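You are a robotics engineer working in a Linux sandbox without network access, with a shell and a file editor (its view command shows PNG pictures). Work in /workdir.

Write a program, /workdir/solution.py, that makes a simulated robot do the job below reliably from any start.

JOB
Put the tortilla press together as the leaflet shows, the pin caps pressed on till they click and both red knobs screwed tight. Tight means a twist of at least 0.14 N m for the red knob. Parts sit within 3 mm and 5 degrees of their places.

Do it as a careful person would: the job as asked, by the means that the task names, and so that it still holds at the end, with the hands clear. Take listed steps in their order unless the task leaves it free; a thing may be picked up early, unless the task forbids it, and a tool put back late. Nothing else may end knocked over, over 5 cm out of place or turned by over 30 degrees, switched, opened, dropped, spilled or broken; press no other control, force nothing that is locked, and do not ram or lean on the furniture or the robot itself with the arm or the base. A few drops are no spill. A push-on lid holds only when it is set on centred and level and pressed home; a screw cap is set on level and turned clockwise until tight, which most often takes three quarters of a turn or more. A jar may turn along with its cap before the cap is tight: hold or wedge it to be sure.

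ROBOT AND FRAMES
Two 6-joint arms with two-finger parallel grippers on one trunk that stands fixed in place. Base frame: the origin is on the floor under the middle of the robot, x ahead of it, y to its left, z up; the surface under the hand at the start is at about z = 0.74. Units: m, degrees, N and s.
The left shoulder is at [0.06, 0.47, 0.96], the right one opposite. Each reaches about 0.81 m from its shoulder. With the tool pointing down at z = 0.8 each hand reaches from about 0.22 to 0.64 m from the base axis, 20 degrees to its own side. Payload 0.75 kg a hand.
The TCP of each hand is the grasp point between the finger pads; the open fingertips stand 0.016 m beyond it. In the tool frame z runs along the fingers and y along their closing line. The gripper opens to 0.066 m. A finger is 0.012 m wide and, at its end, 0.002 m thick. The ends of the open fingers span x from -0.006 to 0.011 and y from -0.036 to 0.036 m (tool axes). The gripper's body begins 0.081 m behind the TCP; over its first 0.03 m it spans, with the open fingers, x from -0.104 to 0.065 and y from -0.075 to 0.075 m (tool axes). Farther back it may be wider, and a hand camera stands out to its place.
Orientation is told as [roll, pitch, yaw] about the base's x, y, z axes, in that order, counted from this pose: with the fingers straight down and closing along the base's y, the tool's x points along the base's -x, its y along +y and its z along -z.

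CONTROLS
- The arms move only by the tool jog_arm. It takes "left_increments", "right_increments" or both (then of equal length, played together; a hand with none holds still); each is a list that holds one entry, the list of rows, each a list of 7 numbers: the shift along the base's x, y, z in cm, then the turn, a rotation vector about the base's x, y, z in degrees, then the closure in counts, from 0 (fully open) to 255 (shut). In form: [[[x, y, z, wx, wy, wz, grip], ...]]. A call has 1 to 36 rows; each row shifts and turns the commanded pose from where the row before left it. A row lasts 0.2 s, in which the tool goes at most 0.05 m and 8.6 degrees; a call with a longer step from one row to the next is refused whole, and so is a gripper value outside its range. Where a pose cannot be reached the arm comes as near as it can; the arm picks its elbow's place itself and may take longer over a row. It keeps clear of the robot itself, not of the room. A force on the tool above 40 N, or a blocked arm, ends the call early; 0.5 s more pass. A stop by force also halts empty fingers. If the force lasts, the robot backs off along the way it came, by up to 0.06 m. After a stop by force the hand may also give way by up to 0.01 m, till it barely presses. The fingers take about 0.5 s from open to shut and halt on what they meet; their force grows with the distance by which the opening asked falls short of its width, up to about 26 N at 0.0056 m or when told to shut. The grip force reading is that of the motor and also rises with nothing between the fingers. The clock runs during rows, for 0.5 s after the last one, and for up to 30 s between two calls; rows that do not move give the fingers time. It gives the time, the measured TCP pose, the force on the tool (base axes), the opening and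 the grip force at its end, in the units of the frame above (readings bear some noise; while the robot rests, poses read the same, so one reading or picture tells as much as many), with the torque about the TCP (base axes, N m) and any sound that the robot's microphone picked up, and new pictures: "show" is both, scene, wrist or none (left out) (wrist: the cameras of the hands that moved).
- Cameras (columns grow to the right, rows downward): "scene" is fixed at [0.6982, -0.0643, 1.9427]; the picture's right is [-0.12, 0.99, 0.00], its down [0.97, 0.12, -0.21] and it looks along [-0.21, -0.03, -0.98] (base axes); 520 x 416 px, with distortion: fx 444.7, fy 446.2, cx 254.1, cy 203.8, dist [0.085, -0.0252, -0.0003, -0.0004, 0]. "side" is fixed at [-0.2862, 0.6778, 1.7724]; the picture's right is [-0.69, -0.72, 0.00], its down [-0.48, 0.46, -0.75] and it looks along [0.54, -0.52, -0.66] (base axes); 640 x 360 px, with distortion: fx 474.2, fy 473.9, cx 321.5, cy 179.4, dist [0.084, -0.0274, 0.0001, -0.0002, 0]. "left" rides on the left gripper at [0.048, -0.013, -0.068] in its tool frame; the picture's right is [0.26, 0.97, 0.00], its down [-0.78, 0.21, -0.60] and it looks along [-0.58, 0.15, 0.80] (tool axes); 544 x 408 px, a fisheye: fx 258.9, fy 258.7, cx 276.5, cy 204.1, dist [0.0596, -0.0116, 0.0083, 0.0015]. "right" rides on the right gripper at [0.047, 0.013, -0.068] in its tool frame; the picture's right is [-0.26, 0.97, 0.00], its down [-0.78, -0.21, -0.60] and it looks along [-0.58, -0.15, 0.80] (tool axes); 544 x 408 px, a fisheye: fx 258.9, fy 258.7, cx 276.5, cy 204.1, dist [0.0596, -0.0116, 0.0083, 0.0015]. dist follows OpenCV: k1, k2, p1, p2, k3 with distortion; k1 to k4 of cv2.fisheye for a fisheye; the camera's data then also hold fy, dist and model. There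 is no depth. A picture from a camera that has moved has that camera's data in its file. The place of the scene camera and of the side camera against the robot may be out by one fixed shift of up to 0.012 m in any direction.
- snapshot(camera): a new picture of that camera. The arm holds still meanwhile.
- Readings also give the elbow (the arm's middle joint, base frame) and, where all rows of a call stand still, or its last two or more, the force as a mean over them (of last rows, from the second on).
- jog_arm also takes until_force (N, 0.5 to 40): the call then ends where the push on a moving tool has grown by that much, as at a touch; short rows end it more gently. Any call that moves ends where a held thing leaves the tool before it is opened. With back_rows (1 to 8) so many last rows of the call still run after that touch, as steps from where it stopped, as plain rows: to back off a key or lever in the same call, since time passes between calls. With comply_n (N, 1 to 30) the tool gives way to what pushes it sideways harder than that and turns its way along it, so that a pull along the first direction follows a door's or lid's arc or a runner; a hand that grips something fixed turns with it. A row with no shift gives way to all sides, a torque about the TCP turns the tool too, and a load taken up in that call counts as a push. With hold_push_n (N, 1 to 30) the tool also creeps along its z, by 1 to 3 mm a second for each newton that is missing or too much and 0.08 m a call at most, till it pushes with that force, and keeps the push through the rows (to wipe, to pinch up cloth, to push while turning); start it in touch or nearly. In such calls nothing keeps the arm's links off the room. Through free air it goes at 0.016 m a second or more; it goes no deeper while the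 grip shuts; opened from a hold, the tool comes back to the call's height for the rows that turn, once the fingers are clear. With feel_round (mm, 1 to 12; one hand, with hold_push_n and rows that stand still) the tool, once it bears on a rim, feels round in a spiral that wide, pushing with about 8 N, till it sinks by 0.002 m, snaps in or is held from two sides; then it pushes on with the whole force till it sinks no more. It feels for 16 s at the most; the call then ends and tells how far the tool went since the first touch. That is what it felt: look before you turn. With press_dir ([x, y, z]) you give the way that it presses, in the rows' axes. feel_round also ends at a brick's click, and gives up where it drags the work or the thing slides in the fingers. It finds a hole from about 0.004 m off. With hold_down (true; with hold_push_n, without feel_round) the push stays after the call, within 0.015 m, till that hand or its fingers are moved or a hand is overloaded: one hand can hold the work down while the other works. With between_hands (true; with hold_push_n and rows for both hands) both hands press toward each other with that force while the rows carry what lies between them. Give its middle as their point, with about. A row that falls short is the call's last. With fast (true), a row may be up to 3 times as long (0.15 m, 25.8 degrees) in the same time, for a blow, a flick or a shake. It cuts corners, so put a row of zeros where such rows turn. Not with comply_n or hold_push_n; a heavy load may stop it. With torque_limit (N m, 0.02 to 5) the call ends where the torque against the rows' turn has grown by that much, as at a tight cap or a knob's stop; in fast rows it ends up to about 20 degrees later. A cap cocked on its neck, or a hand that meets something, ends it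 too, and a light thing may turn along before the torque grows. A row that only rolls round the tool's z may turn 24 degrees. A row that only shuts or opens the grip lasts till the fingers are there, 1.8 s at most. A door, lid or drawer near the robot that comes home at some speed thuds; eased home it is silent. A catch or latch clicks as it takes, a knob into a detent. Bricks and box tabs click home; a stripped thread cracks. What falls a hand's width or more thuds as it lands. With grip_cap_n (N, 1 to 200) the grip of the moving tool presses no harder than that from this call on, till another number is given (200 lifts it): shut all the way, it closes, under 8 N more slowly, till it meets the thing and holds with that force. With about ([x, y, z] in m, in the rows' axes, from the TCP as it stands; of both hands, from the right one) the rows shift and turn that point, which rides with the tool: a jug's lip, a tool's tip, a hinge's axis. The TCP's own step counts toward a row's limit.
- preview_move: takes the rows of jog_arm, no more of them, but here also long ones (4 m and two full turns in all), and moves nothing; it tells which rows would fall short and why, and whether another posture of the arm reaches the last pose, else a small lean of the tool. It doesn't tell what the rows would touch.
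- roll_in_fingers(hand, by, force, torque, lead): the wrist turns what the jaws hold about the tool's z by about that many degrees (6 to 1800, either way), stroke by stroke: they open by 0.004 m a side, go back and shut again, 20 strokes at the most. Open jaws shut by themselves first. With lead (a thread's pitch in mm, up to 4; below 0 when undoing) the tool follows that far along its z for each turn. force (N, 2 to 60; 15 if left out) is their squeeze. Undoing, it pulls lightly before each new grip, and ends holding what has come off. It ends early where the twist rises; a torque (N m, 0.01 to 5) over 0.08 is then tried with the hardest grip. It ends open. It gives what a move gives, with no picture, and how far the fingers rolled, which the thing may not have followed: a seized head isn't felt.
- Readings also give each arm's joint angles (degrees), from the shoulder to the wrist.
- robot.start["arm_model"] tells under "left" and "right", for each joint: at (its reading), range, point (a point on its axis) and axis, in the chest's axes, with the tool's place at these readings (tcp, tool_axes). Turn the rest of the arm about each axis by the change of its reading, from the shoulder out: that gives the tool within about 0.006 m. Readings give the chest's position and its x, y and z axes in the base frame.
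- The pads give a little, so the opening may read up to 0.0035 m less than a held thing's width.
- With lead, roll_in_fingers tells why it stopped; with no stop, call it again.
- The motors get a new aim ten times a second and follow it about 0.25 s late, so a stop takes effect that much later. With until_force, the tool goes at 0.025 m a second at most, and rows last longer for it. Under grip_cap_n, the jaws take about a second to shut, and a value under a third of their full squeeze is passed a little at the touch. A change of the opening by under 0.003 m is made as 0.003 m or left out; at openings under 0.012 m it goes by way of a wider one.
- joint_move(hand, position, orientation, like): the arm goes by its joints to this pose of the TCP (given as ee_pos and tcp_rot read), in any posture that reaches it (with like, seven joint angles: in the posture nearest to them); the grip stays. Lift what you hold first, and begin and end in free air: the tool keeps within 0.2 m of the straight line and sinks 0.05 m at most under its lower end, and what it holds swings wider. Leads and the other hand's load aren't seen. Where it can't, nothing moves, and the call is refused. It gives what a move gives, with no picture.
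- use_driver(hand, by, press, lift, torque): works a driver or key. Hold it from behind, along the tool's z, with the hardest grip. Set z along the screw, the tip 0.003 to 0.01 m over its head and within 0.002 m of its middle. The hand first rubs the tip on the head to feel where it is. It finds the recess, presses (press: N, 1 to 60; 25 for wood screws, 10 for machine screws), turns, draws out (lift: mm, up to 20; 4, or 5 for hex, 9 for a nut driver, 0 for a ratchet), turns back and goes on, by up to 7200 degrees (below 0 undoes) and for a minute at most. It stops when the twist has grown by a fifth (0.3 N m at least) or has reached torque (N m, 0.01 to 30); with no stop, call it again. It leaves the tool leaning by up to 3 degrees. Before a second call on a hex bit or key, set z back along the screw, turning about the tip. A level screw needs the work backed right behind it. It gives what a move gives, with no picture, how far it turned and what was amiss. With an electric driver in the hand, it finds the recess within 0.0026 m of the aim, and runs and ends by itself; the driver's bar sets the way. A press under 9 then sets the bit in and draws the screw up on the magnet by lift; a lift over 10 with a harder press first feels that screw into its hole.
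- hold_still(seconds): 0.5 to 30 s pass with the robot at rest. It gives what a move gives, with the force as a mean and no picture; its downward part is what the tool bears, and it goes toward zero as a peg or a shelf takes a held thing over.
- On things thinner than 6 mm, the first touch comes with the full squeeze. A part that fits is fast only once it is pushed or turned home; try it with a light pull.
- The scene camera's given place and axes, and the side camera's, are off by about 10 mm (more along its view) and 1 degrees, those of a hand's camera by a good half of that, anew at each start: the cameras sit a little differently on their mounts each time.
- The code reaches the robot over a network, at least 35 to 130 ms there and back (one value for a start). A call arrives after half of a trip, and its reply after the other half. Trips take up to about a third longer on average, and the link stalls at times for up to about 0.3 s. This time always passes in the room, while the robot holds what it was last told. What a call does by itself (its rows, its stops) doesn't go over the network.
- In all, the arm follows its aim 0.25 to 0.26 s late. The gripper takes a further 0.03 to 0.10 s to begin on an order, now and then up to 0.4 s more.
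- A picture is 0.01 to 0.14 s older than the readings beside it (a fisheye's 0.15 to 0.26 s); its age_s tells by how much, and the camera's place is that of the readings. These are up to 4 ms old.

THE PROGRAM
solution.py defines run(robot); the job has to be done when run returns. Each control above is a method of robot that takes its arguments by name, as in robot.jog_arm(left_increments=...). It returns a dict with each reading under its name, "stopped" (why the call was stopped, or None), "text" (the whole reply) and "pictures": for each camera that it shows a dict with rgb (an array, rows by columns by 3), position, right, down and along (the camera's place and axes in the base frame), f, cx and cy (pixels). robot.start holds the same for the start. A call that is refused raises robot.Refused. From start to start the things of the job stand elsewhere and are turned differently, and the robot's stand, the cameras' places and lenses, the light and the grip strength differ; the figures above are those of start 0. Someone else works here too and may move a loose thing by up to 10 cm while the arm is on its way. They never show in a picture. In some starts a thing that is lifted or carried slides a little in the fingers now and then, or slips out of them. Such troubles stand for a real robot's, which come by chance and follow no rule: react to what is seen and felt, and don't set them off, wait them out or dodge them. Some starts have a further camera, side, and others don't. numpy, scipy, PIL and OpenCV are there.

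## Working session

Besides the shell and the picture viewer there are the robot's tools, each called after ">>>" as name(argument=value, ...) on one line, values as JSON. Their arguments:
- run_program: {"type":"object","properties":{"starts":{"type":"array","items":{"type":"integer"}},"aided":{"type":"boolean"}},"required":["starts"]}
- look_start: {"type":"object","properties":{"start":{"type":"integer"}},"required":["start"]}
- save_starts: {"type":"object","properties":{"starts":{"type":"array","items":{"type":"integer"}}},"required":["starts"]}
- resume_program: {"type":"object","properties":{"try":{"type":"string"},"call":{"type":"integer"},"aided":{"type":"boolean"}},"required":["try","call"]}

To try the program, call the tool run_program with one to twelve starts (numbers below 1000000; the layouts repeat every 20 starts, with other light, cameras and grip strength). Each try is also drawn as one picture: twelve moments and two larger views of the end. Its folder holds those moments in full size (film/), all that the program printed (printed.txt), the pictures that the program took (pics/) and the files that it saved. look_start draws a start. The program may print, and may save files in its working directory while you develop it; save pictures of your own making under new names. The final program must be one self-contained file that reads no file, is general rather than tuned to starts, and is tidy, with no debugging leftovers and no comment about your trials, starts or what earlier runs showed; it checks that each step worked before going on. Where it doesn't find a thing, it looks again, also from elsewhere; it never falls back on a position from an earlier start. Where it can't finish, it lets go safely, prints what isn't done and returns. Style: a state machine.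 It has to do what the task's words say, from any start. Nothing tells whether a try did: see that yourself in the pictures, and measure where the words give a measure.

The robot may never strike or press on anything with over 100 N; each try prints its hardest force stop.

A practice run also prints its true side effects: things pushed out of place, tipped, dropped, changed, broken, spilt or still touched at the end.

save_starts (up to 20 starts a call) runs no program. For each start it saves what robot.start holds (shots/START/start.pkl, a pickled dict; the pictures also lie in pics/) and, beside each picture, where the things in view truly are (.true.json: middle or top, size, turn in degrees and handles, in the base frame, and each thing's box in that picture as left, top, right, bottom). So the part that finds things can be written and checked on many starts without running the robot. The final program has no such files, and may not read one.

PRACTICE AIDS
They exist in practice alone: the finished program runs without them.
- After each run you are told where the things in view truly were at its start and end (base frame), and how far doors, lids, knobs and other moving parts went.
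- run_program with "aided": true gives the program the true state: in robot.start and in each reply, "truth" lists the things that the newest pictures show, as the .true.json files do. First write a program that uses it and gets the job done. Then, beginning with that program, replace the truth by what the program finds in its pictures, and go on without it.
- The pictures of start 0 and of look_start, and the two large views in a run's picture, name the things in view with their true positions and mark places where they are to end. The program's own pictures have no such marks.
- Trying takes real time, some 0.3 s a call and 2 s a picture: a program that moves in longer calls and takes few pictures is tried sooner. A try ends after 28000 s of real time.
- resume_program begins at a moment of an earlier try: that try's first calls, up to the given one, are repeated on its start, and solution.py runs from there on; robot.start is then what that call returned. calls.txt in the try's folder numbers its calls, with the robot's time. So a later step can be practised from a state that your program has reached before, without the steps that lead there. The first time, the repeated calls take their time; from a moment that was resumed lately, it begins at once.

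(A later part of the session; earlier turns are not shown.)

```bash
        angles, q = np.arange(-155, 156, 5), arm.solve(self.over_stud(arm, seat))
        postures = np.c_[np.tile(q[:5], (len(angles), 1)), np.radians(angles)]
        clear = Obstacles(self.world, arm.side, [seat.part]).of_arm(postures, opening) > 0.004
        here = np.argmin(np.abs(angles - math.degrees(q[5])) + 1000 * ~clear)
        blocked = np.r_[-1, np.flatnonzero(~clear), len(angles)]
        first, last = angles[blocked[blocked < here].max() + 1], angles[blocked[blocked > here].min() - 1]
        if not clear[here] or last - first < 30:
            raise Trouble(f"there is no room to turn the {seat.name}")
        return first, last

    def screw(self, arm, seat, slack):
        """Turn the knob, stroke by stroke, till it is tight. It should run freely for about `slack` degrees."""
        knob, opening, turned_by, idle = seat.part, 0.043, 0.0, [0.05] * 3
        first, last = self.stroke(arm, seat, opening)
        note("stroke", first, last)  #D
        while turned_by < (THREAD_TURNS + 3) * 360:
            arm.relax()
            arm.grip(opening)
            arm.roll(arm.solve(self.over_stud(arm, seat)), first, free=True)
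            arm.settle(self.over_stud(arm, seat), 0.001, tries=3)
            arm.grip(0.0, most=20)
            if arm.width() < 0.028:
                raise Trouble(f"the {seat.name} isn't between the fingers")
            angle = first
            while angle < last:
                step = min(last - angle, 38 if turned_by < slack - 450 else 11)
                angle, turned_by = angle + step, turned_by + step
                knob.local = shifted(knob.local, -Z * min(THREAD_PITCH * step / 360, max(seat.out(knob), 0)))
                arm.roll(arm.solve(self.over_stud(arm, seat)), angle, -Z * 2)
                idle.append(arm.twist())
                if arm.twist() > np.median(idle) + 0.1 and self.tighten(arm, seat, np.median(idle)):
                    note("tight after", turned_by)  #D
                    return True
            note("stroke done", turned_by, np.round(idle[-6:], 2), (apply(inv(seat.pose()), arm.pose()[:3, 3]) * 1000).round(1))  #D
        return False

    def tighten(self, arm, seat, idle):
        """Turn on in small steps with the full grip. Tells whether the twist rose far enough."""
        arm.grip(0.0)
        twists = [arm.twist() - idle]
        while max(twists) < TIGHT and len(twists) < (9 if twists[-1] > 0.1 else 3):
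            arm.roll(arm.solve(self.over_stud(arm, seat)), math.degrees(arm.posture()[5]) + 3 + 7 * twists[-1], -Z * 2)
            twists.append(arm.twist() - idle)
        note("tighten", np.round(twists, 2), "idle %.2f" % idle)  #D
        return max(twists) > 0.8 * TIGHT


EOF
cat > src/j_job.py <<'EOF'
# ---------------------------------------------------------------- the job

WORK_X, WORK_Y = 0.38, 0.0
ELBOW_ROOM = Shape([(block((-185, -125, 0), (185, 125, 200)), OTHER)])
MOST_ATTEMPTS, MOST_SETBACKS = 18, 40


def leaflet_steps(world):
    """The seats in the leaflet's order. In the base's frame the short uprights are at +x and the front is at -y."""
    (base,), (plate,), (lever,) = (world.of_kind(kind) for kind in ("base", "plate", "lever"))
    short, tall = ([Seat(f"{kind} upright", kind, base, (x, y, 0), lead=(0, 0, 15)) for y in (-SLOT_Y, SLOT_Y)]
                   for kind, x in (("short", SLOT_X), ("tall", -SLOT_X)))
    steps, knobs = short + tall, []
    for part, uprights, place, hole, stud in ((plate, short, (0, 0, 32), (110, 0, 32), PLATE_STUD),
                                              (lever, tall, (16, 0, 78), (-126, 0, 13), LEVER_STUD)):
        bar = Seat(part.kind, part.kind, base, place, lead=hole, needs=uprights)
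        x, z = uprights[0].local[0, 3] * 1000, place[2] + hole[2] + (part is lever)
        pin = Seat(f"{part.kind}'s pin", "pin", base, (x, -42.5, z), 90, (93, 0, 0), ["left"], [bar, *uprights])
        steps += [bar, pin, Seat(f"{part.kind}'s cap", "cap", base, (x, 47, z), 90, (-9, 0, 0), ["right"], [pin])]
        knobs.append(Seat(f"{part.kind}'s knob", "knob", part, stud, needs=[bar]))
    return steps + knobs


class Job(Fitter):
    """The state machine. Each state is a method that returns the next state."""

    def __init__(self, robot):
        super().__init__(robot)
        self.seats = leaflet_steps(self.world)
        self.work, self.base_ready = flat(WORK_X, WORK_Y, 180), False
        self.seat = self.move = self.arm = None
        self.furthest = self.attempts = self.setbacks = self.final_checks = 0

    def run(self, state="survey"):
        while state != "end":
            dev_checkpoint(self, state)  #D
            try:
                state = getattr(self, state)()
            except (Trouble, ValueError, ArithmeticError, cv2.error) as trouble:
                print(f"Setback: {trouble}.")
                dev_trouble()  #D
                self.setbacks, self.attempts = self.setbacks + 1, self.attempts + 1
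                self.planner.whim = 2.0
                exhausted = self.setbacks > MOST_SETBACKS or self.attempts > MOST_ATTEMPTS + 3
                state = "end" if state == "give_up" else "give_up" if exhausted else "recover"
        undone = [seat.name for seat in self.seats if not seat.done]
        print("Not done: " + ", ".join(undone) + "." if undone else "The press is put together.")

    def survey(self):
        """Calibrate the arms and cameras on the base, and find all parts."""
        world, leaflet = self.world, self.world.parts[0]
        self.rig.unfold()
        pictures = self.rig.shoot("scene")
        world.doubt_calibration()
        for part in world.parts:
            part.known &= part.parent is not None or part is self.base and self.base_ready
        finder = Finder(world, pictures)
        for part, area in ((self.base, (0.2, 0.75, -0.35, 0.3)), (leaflet, TABLE_AREA)):
            T = part.pose() if part.known else finder.candidate(part.kind, area)[0]
            if T is not None:
                world.put(part, None, T, sigmas((20, 20, 0.3), (0.1, 0.1, 4)))
        finder = Finder(world, pictures + self.sweep(min(self.setbacks, 1)))
        if not self.base.known:
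            finder.find(["base"])
        finder.calibrate(self.base)
        leaflet.known = False
        finder.renew()
        finder.find_all(fallen=self.setbacks > 0)
        return "take_stock"

    def take_stock(self):
        """With the hands out of the way, see whether everything is still there, and choose what to do next."""
        self.park()
        if not self.rig.in_step:
            self.rig.unfold()
        self.look("scene")
        self.forget_missing()
        progress = self.base_ready + sum(seat.done for seat in self.seats)
        if progress > self.furthest:
            self.furthest, self.attempts, self.planner.whim = progress, 0, 0.2
        self.attempts += 1
        self.seat = seat = next((seat for seat in self.seats if not seat.done), None)
        if self.attempts > MOST_ATTEMPTS:
            return "give_up"
        if self.attempts == MOST_ATTEMPTS * 2 // 3:
            return "survey"
        if seat is None:
            return "check"
        if not all(part.known for part in self.world.parts if part.kind in ("base", seat.kind)) or self.vanished:
            return "search"
        if not self.base_ready:
            return "place_base"
        if seat.part:
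            return "regrip"
        if not all(joined.inspected for joined in seat.needs if joined.kind in ("short", "tall", "plate", "lever")):
            return "inspect"
        return "plan"

    def forget_missing(self):
        """Parts that the pictures keep speaking against count as lost."""
        self.vanished = [part for part in self.world.parts if part.known and part.doubt >= (2 if part.parent is None else 6)]
        for part in self.vanished:
            part.known, part.parent = False, None
            for seat in self.seats:
                if seat.part is part:
                    seat.part, seat.done = None, False
        if not self.base.known and not any(seat.part for seat in self.seats):
            self.base_ready = False

    def search(self):
        note("missing", [p.kind for p in self.world.parts if not p.known])  #D
        before = self.base.pose()
        Finder(self.world, self.rig.shoot("scene") + self.sweep(1.0)).find_all(fallen=True)
        if self.base.pose()[:3, 0] @ before[:3, 0] < 0:
            self.base.local = self.base.local @ frame(R=turn(Z, 180))
        for seat, part in itertools.product(self.seats, self.planner.loose_parts()):
            if part.parent is None and self.base_ready and not seat.part and self.lies_in(seat, part):
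                seat.part = part
                self.world.put(part, seat.host, self.seated_pose(seat, part), seat.play, seat.play)
        return "take_stock"

    @staticmethod
    def lies_in(seat, part):
        """Whether a part is so far in this seat that it will stay."""
        return (seat.kind == part.kind and -0.008 < seat.out(part) < seat.stays and seat.aside(part) < 0.005
                and angle(seat.goal(part, 0.0), part.pose()) < 15)

    def place_base(self):
        """Bring the base to where both hands reach all round it, one end toward the robot."""
        if self.base.pose()[0, 0] > 0:
            self.base.local = self.base.local @ frame(R=turn(Z, 180))
        T = self.base.pose()
        note("base at", T[:2, 3], heading(T[:3, 0]))  #D
        if abs(T[0, 3] - WORK_X) < 0.015 and abs(T[1, 3] - WORK_Y) < 0.025 and abs(wrap(heading(T[:3, 0]), 180)) < 8:
            self.work, self.planner.reserved, self.base_ready = T, [(ELBOW_ROOM, T)], True
            return "plan"
        goals = [(flat(WORK_X + x, WORK_Y + y, yaw), 60 * abs(y)) for x in (-0.005, 0.005) for y in (-0.015, 0, 0.015) for yaw in (0, 180)]
        drag = self.planner.drag(self.base, goals)
        if not drag:
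            raise Trouble("there is no way to bring the base within reach of both hands")
        self.work = drag.poses[-1] @ frame(R=turn(Z, 180 * (drag.poses[-1][0, 0] > 0)))
        return self.start_drag(drag)

    def start_drag(self, drag):
        note("drag %.1f" % drag.cost, drag.part.kind, drag.side, drag.grasp.point, drag.poses[-1][:2, 3], [p.kind for p in drag.blockers])  #D
        self.planner.reserved = [(ELBOW_ROOM, self.work)] + [(drag.part.shape, T) for T in drag.poses]
        self.move = drag
        return self.start_moving(drag.blockers, aside=True) if drag.blockers else "drag"

    def station_for(self, part):
        """Where a part has to go in the end."""
        seat = next(s for s in self.seats if s.kind == part.kind and s.part is None)
        host = self.work if seat.host is self.base else self.work @ seat.needs[0].local
        return seat.station(self.world, host)

    def start_moving(self, parts, aside=False, stations=None, depth=0):
        """Choose how one of these parts gets nearer to one of the stations, or just out of the way: by a carry,
        else by a drag, else by first moving what is next to it."""
        options = [(part, station) for part in parts for station in stations or [self.station_for(part)]]
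        carries = [(self.planner.carry(part, station, aside=aside), station) for part, station in options]
        if any(carry for carry, _ in carries):
            self.move, station = min((c for c in carries if c[0]), key=lambda c: c[0].cost)
            self.seat = stations[station] if stations else self.seat
            return "take"
        for part, station in options * (depth < 2):
            drag = self.planner.haul(part, station) if part.kind in DRAG_GRASPS else None
            if drag and not (drag.blockers and aside):
                return self.start_drag(drag)
            near = [p for p in self.planner.loose_parts() if p is not part and self.planner.gap(p, part.pose()[None], part.shape) < 0.05]
            culprits = [p for p in near if self.planner.carry(part, station, [p], aside)]
            if culprits or near and self.planner.carry(part, station, near, aside):
                return self.start_moving(culprits or near, True, None, depth + 1)
        raise Trouble(f"no hand can get the {parts[0].kind}")

    def plan(self):
        """Choose the next move toward filling the next seat, or its twin."""
        seats = [seat for seat in self.seats if seat.part is None and seat.name == self.seat.name]
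        parts = [part for part in self.planner.loose_parts() if part.kind == self.seat.kind]
        self.planner.reserved, stations = [(ELBOW_ROOM, self.base.pose())], {}
        for seat in seats:
            station = seat.station(self.world)
            station.check(self.planner.loose_parts())
            stations[station] = seat
            poses = np.array([seat.pose(out) for out in np.linspace(0, seat.depth + 0.02, 4)])
            blockers = [p for p in self.planner.loose_parts() if self.planner.gap(p, poses, SHAPES[seat.kind]) < 0.02]
            if blockers:
                return self.start_moving(blockers, aside=True)
            station.check(parts)
        return self.start_moving(parts, stations=stations)

    def drag(self):
        self.slide(self.move)
        return "take_stock"

    def take(self):
        carry, self.arm = self.move, self.arms[self.move.side]
        self.pick_up(self.arm, carry.part, carry.grasp, carry.taken)
        if not carry.mounts:
            self.put_down(self.arm, carry.way)
            return "take_stock"
        self.bring(self.arm, carry.way[-1])
        return "fit"

    def regrip(self):
        """Take hold again of a part that isn't quite home."""
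        side, grasp, taken = self.planner.hold(self.seat.part, self.seat.sides)
        self.arm = self.arms[side]
        self.grab(self.arm, self.seat.part, grasp, taken)
        return "fit"

    def fit(self):
        fit = {"short": self.fit_upright, "tall": self.fit_upright, "plate": self.fit_bar, "lever": self.fit_bar,
               "pin": self.fit_pin, "cap": self.fit_cap, "knob": self.fit_knob}[self.seat.kind]
        self.seat.done = fit(self.arm, self.seat)
        self.seat.inspected = self.seat.done and self.seat.kind in ("plate", "lever")
        return "take_stock"

    def examine(self, seats, target):
        """Look closely at mounted parts with both hands' cameras."""
        for seat in seats:
            self.world.loosen(seat.part, seat.play * 0.6)
        arms = [arm for arm in self.arms.values() if self.watch([target], Z * 1.2 + Y * arm.sign, [arm])]
        for _ in range(2):
            self.look(*[arm.side for arm in arms] or ["scene"])
        for seat in seats:  #D
            note("examined", seat.name, dev_pose(seat, seat.part))  #D

    def inspect(self):
        """Nothing holds the parts in their seats before they are pinned: see that they haven't shifted."""
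        seats = [seat for seat in self.seat.needs if not seat.inspected]
        self.examine(seats, np.mean([apply(seat.pose(), seat.lead) for seat in seats], 0) + Z * 0.02)
        for seat in seats:
            seat.done = seat.inspected = norm(seat.offset(seat.part, seat.lead)) < (0.0022 if seat.needs else 0.0018)
        return "take_stock"

    def check(self):
        """Measure the finished press. A hinged group that has shifted is put right by its knob."""
        self.final_checks += 1
        for knob in self.seats[-2:]:
            bar = knob.needs[0]
            group = [bar, *bar.needs] + [seat for seat in self.seats if seat.name.startswith(bar.name + "'s")]
            self.examine(group, apply(bar.pose(), bar.lead * 0.8))
            self.park()
            worst = max(norm(seat.offset(seat.part, seat.part.shape.bound[:3])) for seat in (bar, *bar.needs))
            knob.done = worst < (0.0022 if self.final_checks < 3 else 0.003)
        return "take_stock" if self.final_checks < 4 and not all(seat.done for seat in self.seats) else "end"

    def recover(self):
        """Free the hands: what they hold stays in its seat if it is far enough in, and is put down if not."""
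        for arm in self.arms.values():
            part = arm.held
            if part and arm.width() < arm.grasp.width - 0.008:
                arm.held, part.known, part.parent = None, False, None
            elif part:
                self.free_hand(arm, next((seat for seat in self.seats if seat.part is part), self.seat))
                continue
            if Obstacles(self.world, arm.side).of_arm(arm.posture()[None], arm.width())[0] < 0.02:
                self.let_go(arm, arm.width() + 0.012)
        for seat in self.seats:
            if seat.part and seat.part.parent is not seat.host:
                seat.part, seat.done = None, False
        return "take_stock"

    def free_hand(self, arm, seat):
        part = arm.held
        if self.lies_in(seat, part):
            return self.leave(arm, seat)
        if seat.kind == part.kind and seat.out(part) < seat.depth and seat.aside(part) < 0.01:
            arm.line(shifted(arm.pose(), -seat.inward() * (seat.depth + 0.005 - seat.out(part))), 0.005, free=False)
        if seat.part is part:
            seat.part, seat.done = None, False
        if not self.other(arm).held:
            self.other(arm).park()
        return self.put_down(arm, self.planner.way_down(arm))

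    def give_up(self):
        """Let go of whatever is still held, as low as it can be brought, and draw the hands back."""
        for arm in self.arms.values():
            if arm.held:
                drop = apply(arm.held.pose(), arm.held.shape.points)[:, 2].min() - TABLE
                below = Obstacles(self.world, arm.side, other_arm=False)
                steps = np.array([arm.solve(lifted(arm.pose(), -d)) for d in np.linspace(0, drop, 30)])
                clear = np.cumprod(below.of_arm(steps, arm.width(), arm.load()) > 0.001).astype(bool)
                arm.follow(steps[clear] if clear.any() else steps[:1])
                arm.held.known, arm.held = False, None
                self.let_go(arm, FULL_OPENING)
        self.park()
        return "end"


def run(robot):
    return dev_run(robot)  #D
    Job(robot).run()
EOF
cat > /tmp/e.py <<'EOF'
import sys; sys.path.insert(0,'/workdir')
from ed import *
sub('h_skills.py','def take(self, arm','def pick_up(self, arm')
sub('g_plan.py','''    def drag(self, part''','''    def gap(self, part, poses, shape):
        """How near a shape comes to a part in any of these poses."""
        return Obstacles(self.world, "left", (), False, only=part).of_points(carried(poses, shape.points), table=False).min()

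    def drag(self, part''')
EOF
python3 /tmp/e.py; python3 build.py; cat tp1.py | head -20
```

```text
2621 lines
# offline planner test on true layouts
exec(open('/workdir/dev.py').read())
def truejob(s):
    class R:
        start=pickle.load(open('/workdir/shots/%d/start.pkl'%s,'rb'))
    j=Job(R());W=j.world
    for k,T in truth(s):
        if k=='leaflet':continue
        p=next(p for p in W.of_kind(k) if not p.known);W.put(p,None,T,sigmas(1,1))
    W.put(W.parts[0],None,flat(0.8,-0.07,0),sigmas(1,1))
    W.set_state({a.side:(a.chain.solve(a.home),0.066) for a in j.arms.values()})
    return j
if __name__=='__main__':
  for s in range(20):
    j=truejob(s);t=time.time()
    goals=[(flat(WORK_X + x, WORK_Y + y, yaw), 60 * abs(y)) for x in (-0.005, 0.005) for y in (-0.015, 0, 0.015) for yaw in (0, 180)]
    r=j.planner.drag(j.base,BASE_GRASPS,goals)
    print(s,'%.1fs'%(time.time()-t),'%.1f'%r[0],*( (r[1],r[2].point,'tw %.2f'%twisting(r[3],r[2].point,0.155),r[3][-1][:2,3],[p.kind for p in r[4]]) if len(r)>1 else ()))
```

```bash
cd /workdir && ls && wc -l src/*.py && cat build.py
```

```text
a7.py
a7b.py
a7c.py
a8.py
a9.py
build.py
crop.py
dev.py
e1.py
e2.py
e3.py
e4.py
e5.py
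e6.py
e7.py
ed.py
ex_base.py
ex_log.py
fk.py
fk2.py
jl.py
kin.py
layouts.json
mock0.py
mont.py
nt.sh
ov.py
pics
resume.py
resume.txt
runs
shots
solution.py
src
src_old5
start0
t1.py
t10.py
t11.py
t12.py
t13.py
t14.py
t15.py
t16.py
t17.py
t18.py
t19.py
t2.py
t20.py
t3.py
t4.py
t5.py
t6.py
t7.py
t8.py
t9.py
tp1.py
tp2.py
v
vis0.py
   171 src/a_geom.py
   204 src/b_shapes.py
   271 src/c_vision.py
   276 src/d_world.py
    89 src/dev_log.py
   215 src/e_search.py
   322 src/f_motion.py
   310 src/g_plan.py
   193 src/h_skills.py
   277 src/i_mount.py
   293 src/j_job.py
  2621 total
import glob,sys
final='final' in sys.argv
s=''.join(open(f).read() for f in sorted(glob.glob('/workdir/src/[a-z]_*.py')))
if final: s=''.join(l for l in s.splitlines(True) if not l.rstrip().endswith('#D'))
else: s+=open('/workdir/src/dev_log.py').read()
compile(s,'solution.py','exec');open('/workdir/solution.py','w').write(s);print(len(s.splitlines()),'lines')
```

```bash
cd /workdir && cat src/j_job.py
```

```text
# ---------------------------------------------------------------- the job

WORK_X, WORK_Y = 0.38, 0.0
ELBOW_ROOM = Shape([(block((-185, -125, 0), (185, 125, 200)), OTHER)])
MOST_ATTEMPTS, MOST_SETBACKS = 18, 40


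def leaflet_steps(world):
    """The seats in the leaflet's order. In the base's frame the short uprights are at +x and the front is at -y."""
    (base,), (plate,), (lever,) = (world.of_kind(kind) for kind in ("base", "plate", "lever"))
    short, tall = ([Seat(f"{kind} upright", kind, base, (x, y, 0), lead=(0, 0, 15)) for y in (-SLOT_Y, SLOT_Y)]
                   for kind, x in (("short", SLOT_X), ("tall", -SLOT_X)))
    steps, knobs = short + tall, []
    for part, uprights, place, hole, stud in ((plate, short, (0, 0, 32), (110, 0, 32), PLATE_STUD),
                                              (lever, tall, (16, 0, 78), (-126, 0, 13), LEVER_STUD)):
        bar = Seat(part.kind, part.kind, base, place, lead=hole, needs=uprights)
        x, z = uprights[0].local[0, 3] * 1000, place[2] + hole[2] + (part is lever)
        pin = Seat(f"{part.kind}'s pin", "pin", base, (x, -42.5, z), 90, (93, 0, 0), ["left"], [bar, *uprights])
        steps += [bar, pin, Seat(f"{part.kind}'s cap", "cap", base, (x, 47, z), 90, (-9, 0, 0), ["right"], [pin])]
        knobs.append(Seat(f"{part.kind}'s knob", "knob", part, stud, needs=[bar]))
    return steps + knobs


class Job(Fitter):
    """The state machine. Each state is a method that returns the next state."""

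    def __init__(self, robot):
        super().__init__(robot)
        self.seats = leaflet_steps(self.world)
        self.work, self.base_ready = flat(WORK_X, WORK_Y, 180), False
        self.seat = self.move = self.arm = None
        self.furthest = self.attempts = self.setbacks = self.final_checks = 0

    def run(self, state="survey"):
        while state != "end":
            dev_checkpoint(self, state)  #D
            try:
                state = getattr(self, state)()
            except (Trouble, ValueError, ArithmeticError, cv2.error) as trouble:
                print(f"Setback: {trouble}.")
                dev_trouble()  #D
                self.setbacks, self.attempts = self.setbacks + 1, self.attempts + 1
                self.planner.whim = 2.0
                exhausted = self.setbacks > MOST_SETBACKS or self.attempts > MOST_ATTEMPTS + 3
                state = "end" if state == "give_up" else "give_up" if exhausted else "recover"
        undone = [seat.name for seat in self.seats if not seat.done]
        print("Not done: " + ", ".join(undone) + "." if undone else "The press is put together.")

    def survey(self):
        """Calibrate the arms and cameras on the base, and find all parts."""
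        world, leaflet = self.world, self.world.parts[0]
        self.rig.unfold()
        pictures = self.rig.shoot("scene")
        world.doubt_calibration()
        for part in world.parts:
            part.known &= part.parent is not None or part is self.base and self.base_ready
        finder = Finder(world, pictures)
        for part, area in ((self.base, (0.2, 0.75, -0.35, 0.3)), (leaflet, TABLE_AREA)):
            T = part.pose() if part.known else finder.candidate(part.kind, area)[0]
            if T is not None:
                world.put(part, None, T, sigmas((20, 20, 0.3), (0.1, 0.1, 4)))
        finder = Finder(world, pictures + self.sweep(min(self.setbacks, 1)))
        if not self.base.known:
            finder.find(["base"])
        finder.calibrate(self.base)
        leaflet.known = False
        finder.renew()
        finder.find_all(fallen=self.setbacks > 0)
        return "take_stock"

    def take_stock(self):
        """With the hands out of the way, see whether everything is still there, and choose what to do next."""
        self.park()
        if not self.rig.in_step:
            self.rig.unfold()
        self.look("scene")
        self.forget_missing()
        progress = self.base_ready + sum(seat.done for seat in self.seats)
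        if progress > self.furthest:
            self.furthest, self.attempts, self.planner.whim = progress, 0, 0.2
        self.attempts += 1
        self.seat = seat = next((seat for seat in self.seats if not seat.done), None)
        if self.attempts > MOST_ATTEMPTS:
            return "give_up"
        if self.attempts == MOST_ATTEMPTS * 2 // 3:
            return "survey"
        if seat is None:
            return "check"
        if not all(part.known for part in self.world.parts if part.kind in ("base", seat.kind)) or self.vanished:
            return "search"
        if not self.base_ready:
            return "place_base"
        if seat.part:
            return "regrip"
        if not all(joined.inspected for joined in seat.needs if joined.kind in ("short", "tall", "plate", "lever")):
            return "inspect"
        return "plan"

    def forget_missing(self):
        """Parts that the pictures keep speaking against count as lost."""
        self.vanished = [part for part in self.world.parts if part.known and part.doubt >= (2 if part.parent is None else 6)]
        for part in self.vanished:
            part.known, part.parent = False, None
            for seat in self.seats:
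                if seat.part is part:
                    seat.part, seat.done = None, False
        if not self.base.known and not any(seat.part for seat in self.seats):
            self.base_ready = False

    def search(self):
        note("missing", [p.kind for p in self.world.parts if not p.known])  #D
        before = self.base.pose()
        Finder(self.world, self.rig.shoot("scene") + self.sweep(1.0)).find_all(fallen=True)
        if self.base.pose()[:3, 0] @ before[:3, 0] < 0:
            self.base.local = self.base.local @ frame(R=turn(Z, 180))
        for seat, part in itertools.product(self.seats, self.planner.loose_parts()):
            if part.parent is None and self.base_ready and not seat.part and self.lies_in(seat, part):
                seat.part = part
                self.world.put(part, seat.host, self.seated_pose(seat, part), seat.play, seat.play)
        return "take_stock"

    @staticmethod
    def lies_in(seat, part):
        """Whether a part is so far in this seat that it will stay."""
        return (seat.kind == part.kind and -0.008 < seat.out(part) < seat.stays and seat.aside(part) < 0.005
                and angle(seat.goal(part, 0.0), part.pose()) < 15)

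    def place_base(self):
        """Bring the base to where both hands reach all round it, one end toward the robot."""
        if self.base.pose()[0, 0] > 0:
            self.base.local = self.base.local @ frame(R=turn(Z, 180))
        T = self.base.pose()
        note("base at", T[:2, 3], heading(T[:3, 0]))  #D
        if abs(T[0, 3] - WORK_X) < 0.015 and abs(T[1, 3] - WORK_Y) < 0.025 and abs(wrap(heading(T[:3, 0]), 180)) < 8:
            self.work, self.planner.reserved, self.base_ready = T, [(ELBOW_ROOM, T)], True
            return "plan"
        goals = [(flat(WORK_X + x, WORK_Y + y, yaw), 60 * abs(y)) for x in (-0.005, 0.005) for y in (-0.015, 0, 0.015) for yaw in (0, 180)]
        drag = self.planner.drag(self.base, goals)
        if not drag:
            raise Trouble("there is no way to bring the base within reach of both hands")
        self.work = drag.poses[-1] @ frame(R=turn(Z, 180 * (drag.poses[-1][0, 0] > 0)))
        return self.start_drag(drag)

    def start_drag(self, drag):
        note("drag %.1f" % drag.cost, drag.part.kind, drag.side, drag.grasp.point, drag.poses[-1][:2, 3], [p.kind for p in drag.blockers])  #D
        self.planner.reserved = [(ELBOW_ROOM, self.work)] + [(drag.part.shape, T) for T in drag.poses]
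        self.move = drag
        return self.start_moving(drag.blockers, aside=True) if drag.blockers else "drag"

    def station_for(self, part):
        """Where a part has to go in the end."""
        seat = next(s for s in self.seats if s.kind == part.kind and s.part is None)
        host = self.work if seat.host is self.base else self.work @ seat.needs[0].local
        return seat.station(self.world, host)

    def start_moving(self, parts, aside=False, stations=None, depth=0):
        """Choose how one of these parts gets nearer to one of the stations, or just out of the way: by a carry,
        else by a drag, else by first moving what is next to it."""
        options = [(part, station) for part in parts for station in stations or [self.station_for(part)]]
        carries = [(self.planner.carry(part, station, aside=aside), station) for part, station in options]
        if any(carry for carry, _ in carries):
            self.move, station = min((c for c in carries if c[0]), key=lambda c: c[0].cost)
            self.seat = stations[station] if stations else self.seat
            return "take"
        for part, station in options * (depth < 2):
            drag = self.planner.haul(part, station) if part.kind in DRAG_GRASPS else None
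            if drag and not (drag.blockers and aside):
                return self.start_drag(drag)
            near = [p for p in self.planner.loose_parts() if p is not part and self.planner.gap(p, part.pose()[None], part.shape) < 0.05]
            culprits = [p for p in near if self.planner.carry(part, station, [p], aside)]
            if culprits or near and self.planner.carry(part, station, near, aside):
                return self.start_moving(culprits or near, True, None, depth + 1)
        raise Trouble(f"no hand can get the {parts[0].kind}")

    def plan(self):
        """Choose the next move toward filling the next seat, or its twin."""
        seats = [seat for seat in self.seats if seat.part is None and seat.name == self.seat.name]
        parts = [part for part in self.planner.loose_parts() if part.kind == self.seat.kind]
        self.planner.reserved, stations = [(ELBOW_ROOM, self.base.pose())], {}
        for seat in seats:
            station = seat.station(self.world)
            station.check(self.planner.loose_parts())
            stations[station] = seat
            poses = np.array([seat.pose(out) for out in np.linspace(0, seat.depth + 0.02, 4)])
            blockers = [p for p in self.planner.loose_parts() if self.planner.gap(p, poses, SHAPES[seat.kind]) < 0.02]
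            if blockers:
                return self.start_moving(blockers, aside=True)
            station.check(parts)
        return self.start_moving(parts, stations=stations)

    def drag(self):
        self.slide(self.move)
        return "take_stock"

    def take(self):
        carry, self.arm = self.move, self.arms[self.move.side]
        self.pick_up(self.arm, carry.part, carry.grasp, carry.taken)
        if not carry.mounts:
            self.put_down(self.arm, carry.way)
            return "take_stock"
        self.bring(self.arm, carry.way[-1])
        return "fit"

    def regrip(self):
        """Take hold again of a part that isn't quite home."""
        side, grasp, taken = self.planner.hold(self.seat.part, self.seat.sides)
        self.arm = self.arms[side]
        self.grab(self.arm, self.seat.part, grasp, taken)
        return "fit"

    def fit(self):
        fit = {"short": self.fit_upright, "tall": self.fit_upright, "plate": self.fit_bar, "lever": self.fit_bar,
               "pin": self.fit_pin, "cap": self.fit_cap, "knob": self.fit_knob}[self.seat.kind]
        self.seat.done = fit(self.arm, self.seat)
        self.seat.inspected = self.seat.done and self.seat.kind in ("plate", "lever")
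        return "take_stock"

    def examine(self, seats, target):
        """Look closely at mounted parts with both hands' cameras."""
        for seat in seats:
            self.world.loosen(seat.part, seat.play * 0.6)
        arms = [arm for arm in self.arms.values() if self.watch([target], Z * 1.2 + Y * arm.sign, [arm])]
        for _ in range(2):
            self.look(*[arm.side for arm in arms] or ["scene"])
        for seat in seats:  #D
            note("examined", seat.name, dev_pose(seat, seat.part))  #D

    def inspect(self):
        """Nothing holds the parts in their seats before they are pinned: see that they haven't shifted."""
        seats = [seat for seat in self.seat.needs if not seat.inspected]
        self.examine(seats, np.mean([apply(seat.pose(), seat.lead) for seat in seats], 0) + Z * 0.02)
        for seat in seats:
            seat.done = seat.inspected = norm(seat.offset(seat.part, seat.lead)) < (0.0022 if seat.needs else 0.0018)
        return "take_stock"

    def check(self):
        """Measure the finished press. A hinged group that has shifted is put right by its knob."""
        self.final_checks += 1
        for knob in self.seats[-2:]:
            bar = knob.needs[0]
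            group = [bar, *bar.needs] + [seat for seat in self.seats if seat.name.startswith(bar.name + "'s")]
            self.examine(group, apply(bar.pose(), bar.lead * 0.8))
            self.park()
            worst = max(norm(seat.offset(seat.part, seat.part.shape.bound[:3])) for seat in (bar, *bar.needs))
            knob.done = worst < (0.0022 if self.final_checks < 3 else 0.003)
        return "take_stock" if self.final_checks < 4 and not all(seat.done for seat in self.seats) else "end"

    def recover(self):
        """Free the hands: what they hold stays in its seat if it is far enough in, and is put down if not."""
        for arm in self.arms.values():
            part = arm.held
            if part and arm.width() < arm.grasp.width - 0.008:
                arm.held, part.known, part.parent = None, False, None
            elif part:
                self.free_hand(arm, next((seat for seat in self.seats if seat.part is part), self.seat))
                continue
            if Obstacles(self.world, arm.side).of_arm(arm.posture()[None], arm.width())[0] < 0.02:
                self.let_go(arm, arm.width() + 0.012)
        for seat in self.seats:
            if seat.part and seat.part.parent is not seat.host:
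                seat.part, seat.done = None, False
        return "take_stock"

    def free_hand(self, arm, seat):
        part = arm.held
        if self.lies_in(seat, part):
            return self.leave(arm, seat)
        if seat.kind == part.kind and seat.out(part) < seat.depth and seat.aside(part) < 0.01:
            arm.line(shifted(arm.pose(), -seat.inward() * (seat.depth + 0.005 - seat.out(part))), 0.005, free=False)
        if seat.part is part:
            seat.part, seat.done = None, False
        if not self.other(arm).held:
            self.other(arm).park()
        return self.put_down(arm, self.planner.way_down(arm))

    def give_up(self):
        """Let go of whatever is still held, as low as it can be brought, and draw the hands back."""
        for arm in self.arms.values():
            if arm.held:
                drop = apply(arm.held.pose(), arm.held.shape.points)[:, 2].min() - TABLE
                below = Obstacles(self.world, arm.side, other_arm=False)
                steps = np.array([arm.solve(lifted(arm.pose(), -d)) for d in np.linspace(0, drop, 30)])
                clear = np.cumprod(below.of_arm(steps, arm.width(), arm.load()) > 0.001).astype(bool)
                arm.follow(steps[clear] if clear.any() else steps[:1])
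                arm.held.known, arm.held = False, None
                self.let_go(arm, FULL_OPENING)
        self.park()
        return "end"


def run(robot):
    return dev_run(robot)  #D
    Job(robot).run()
```

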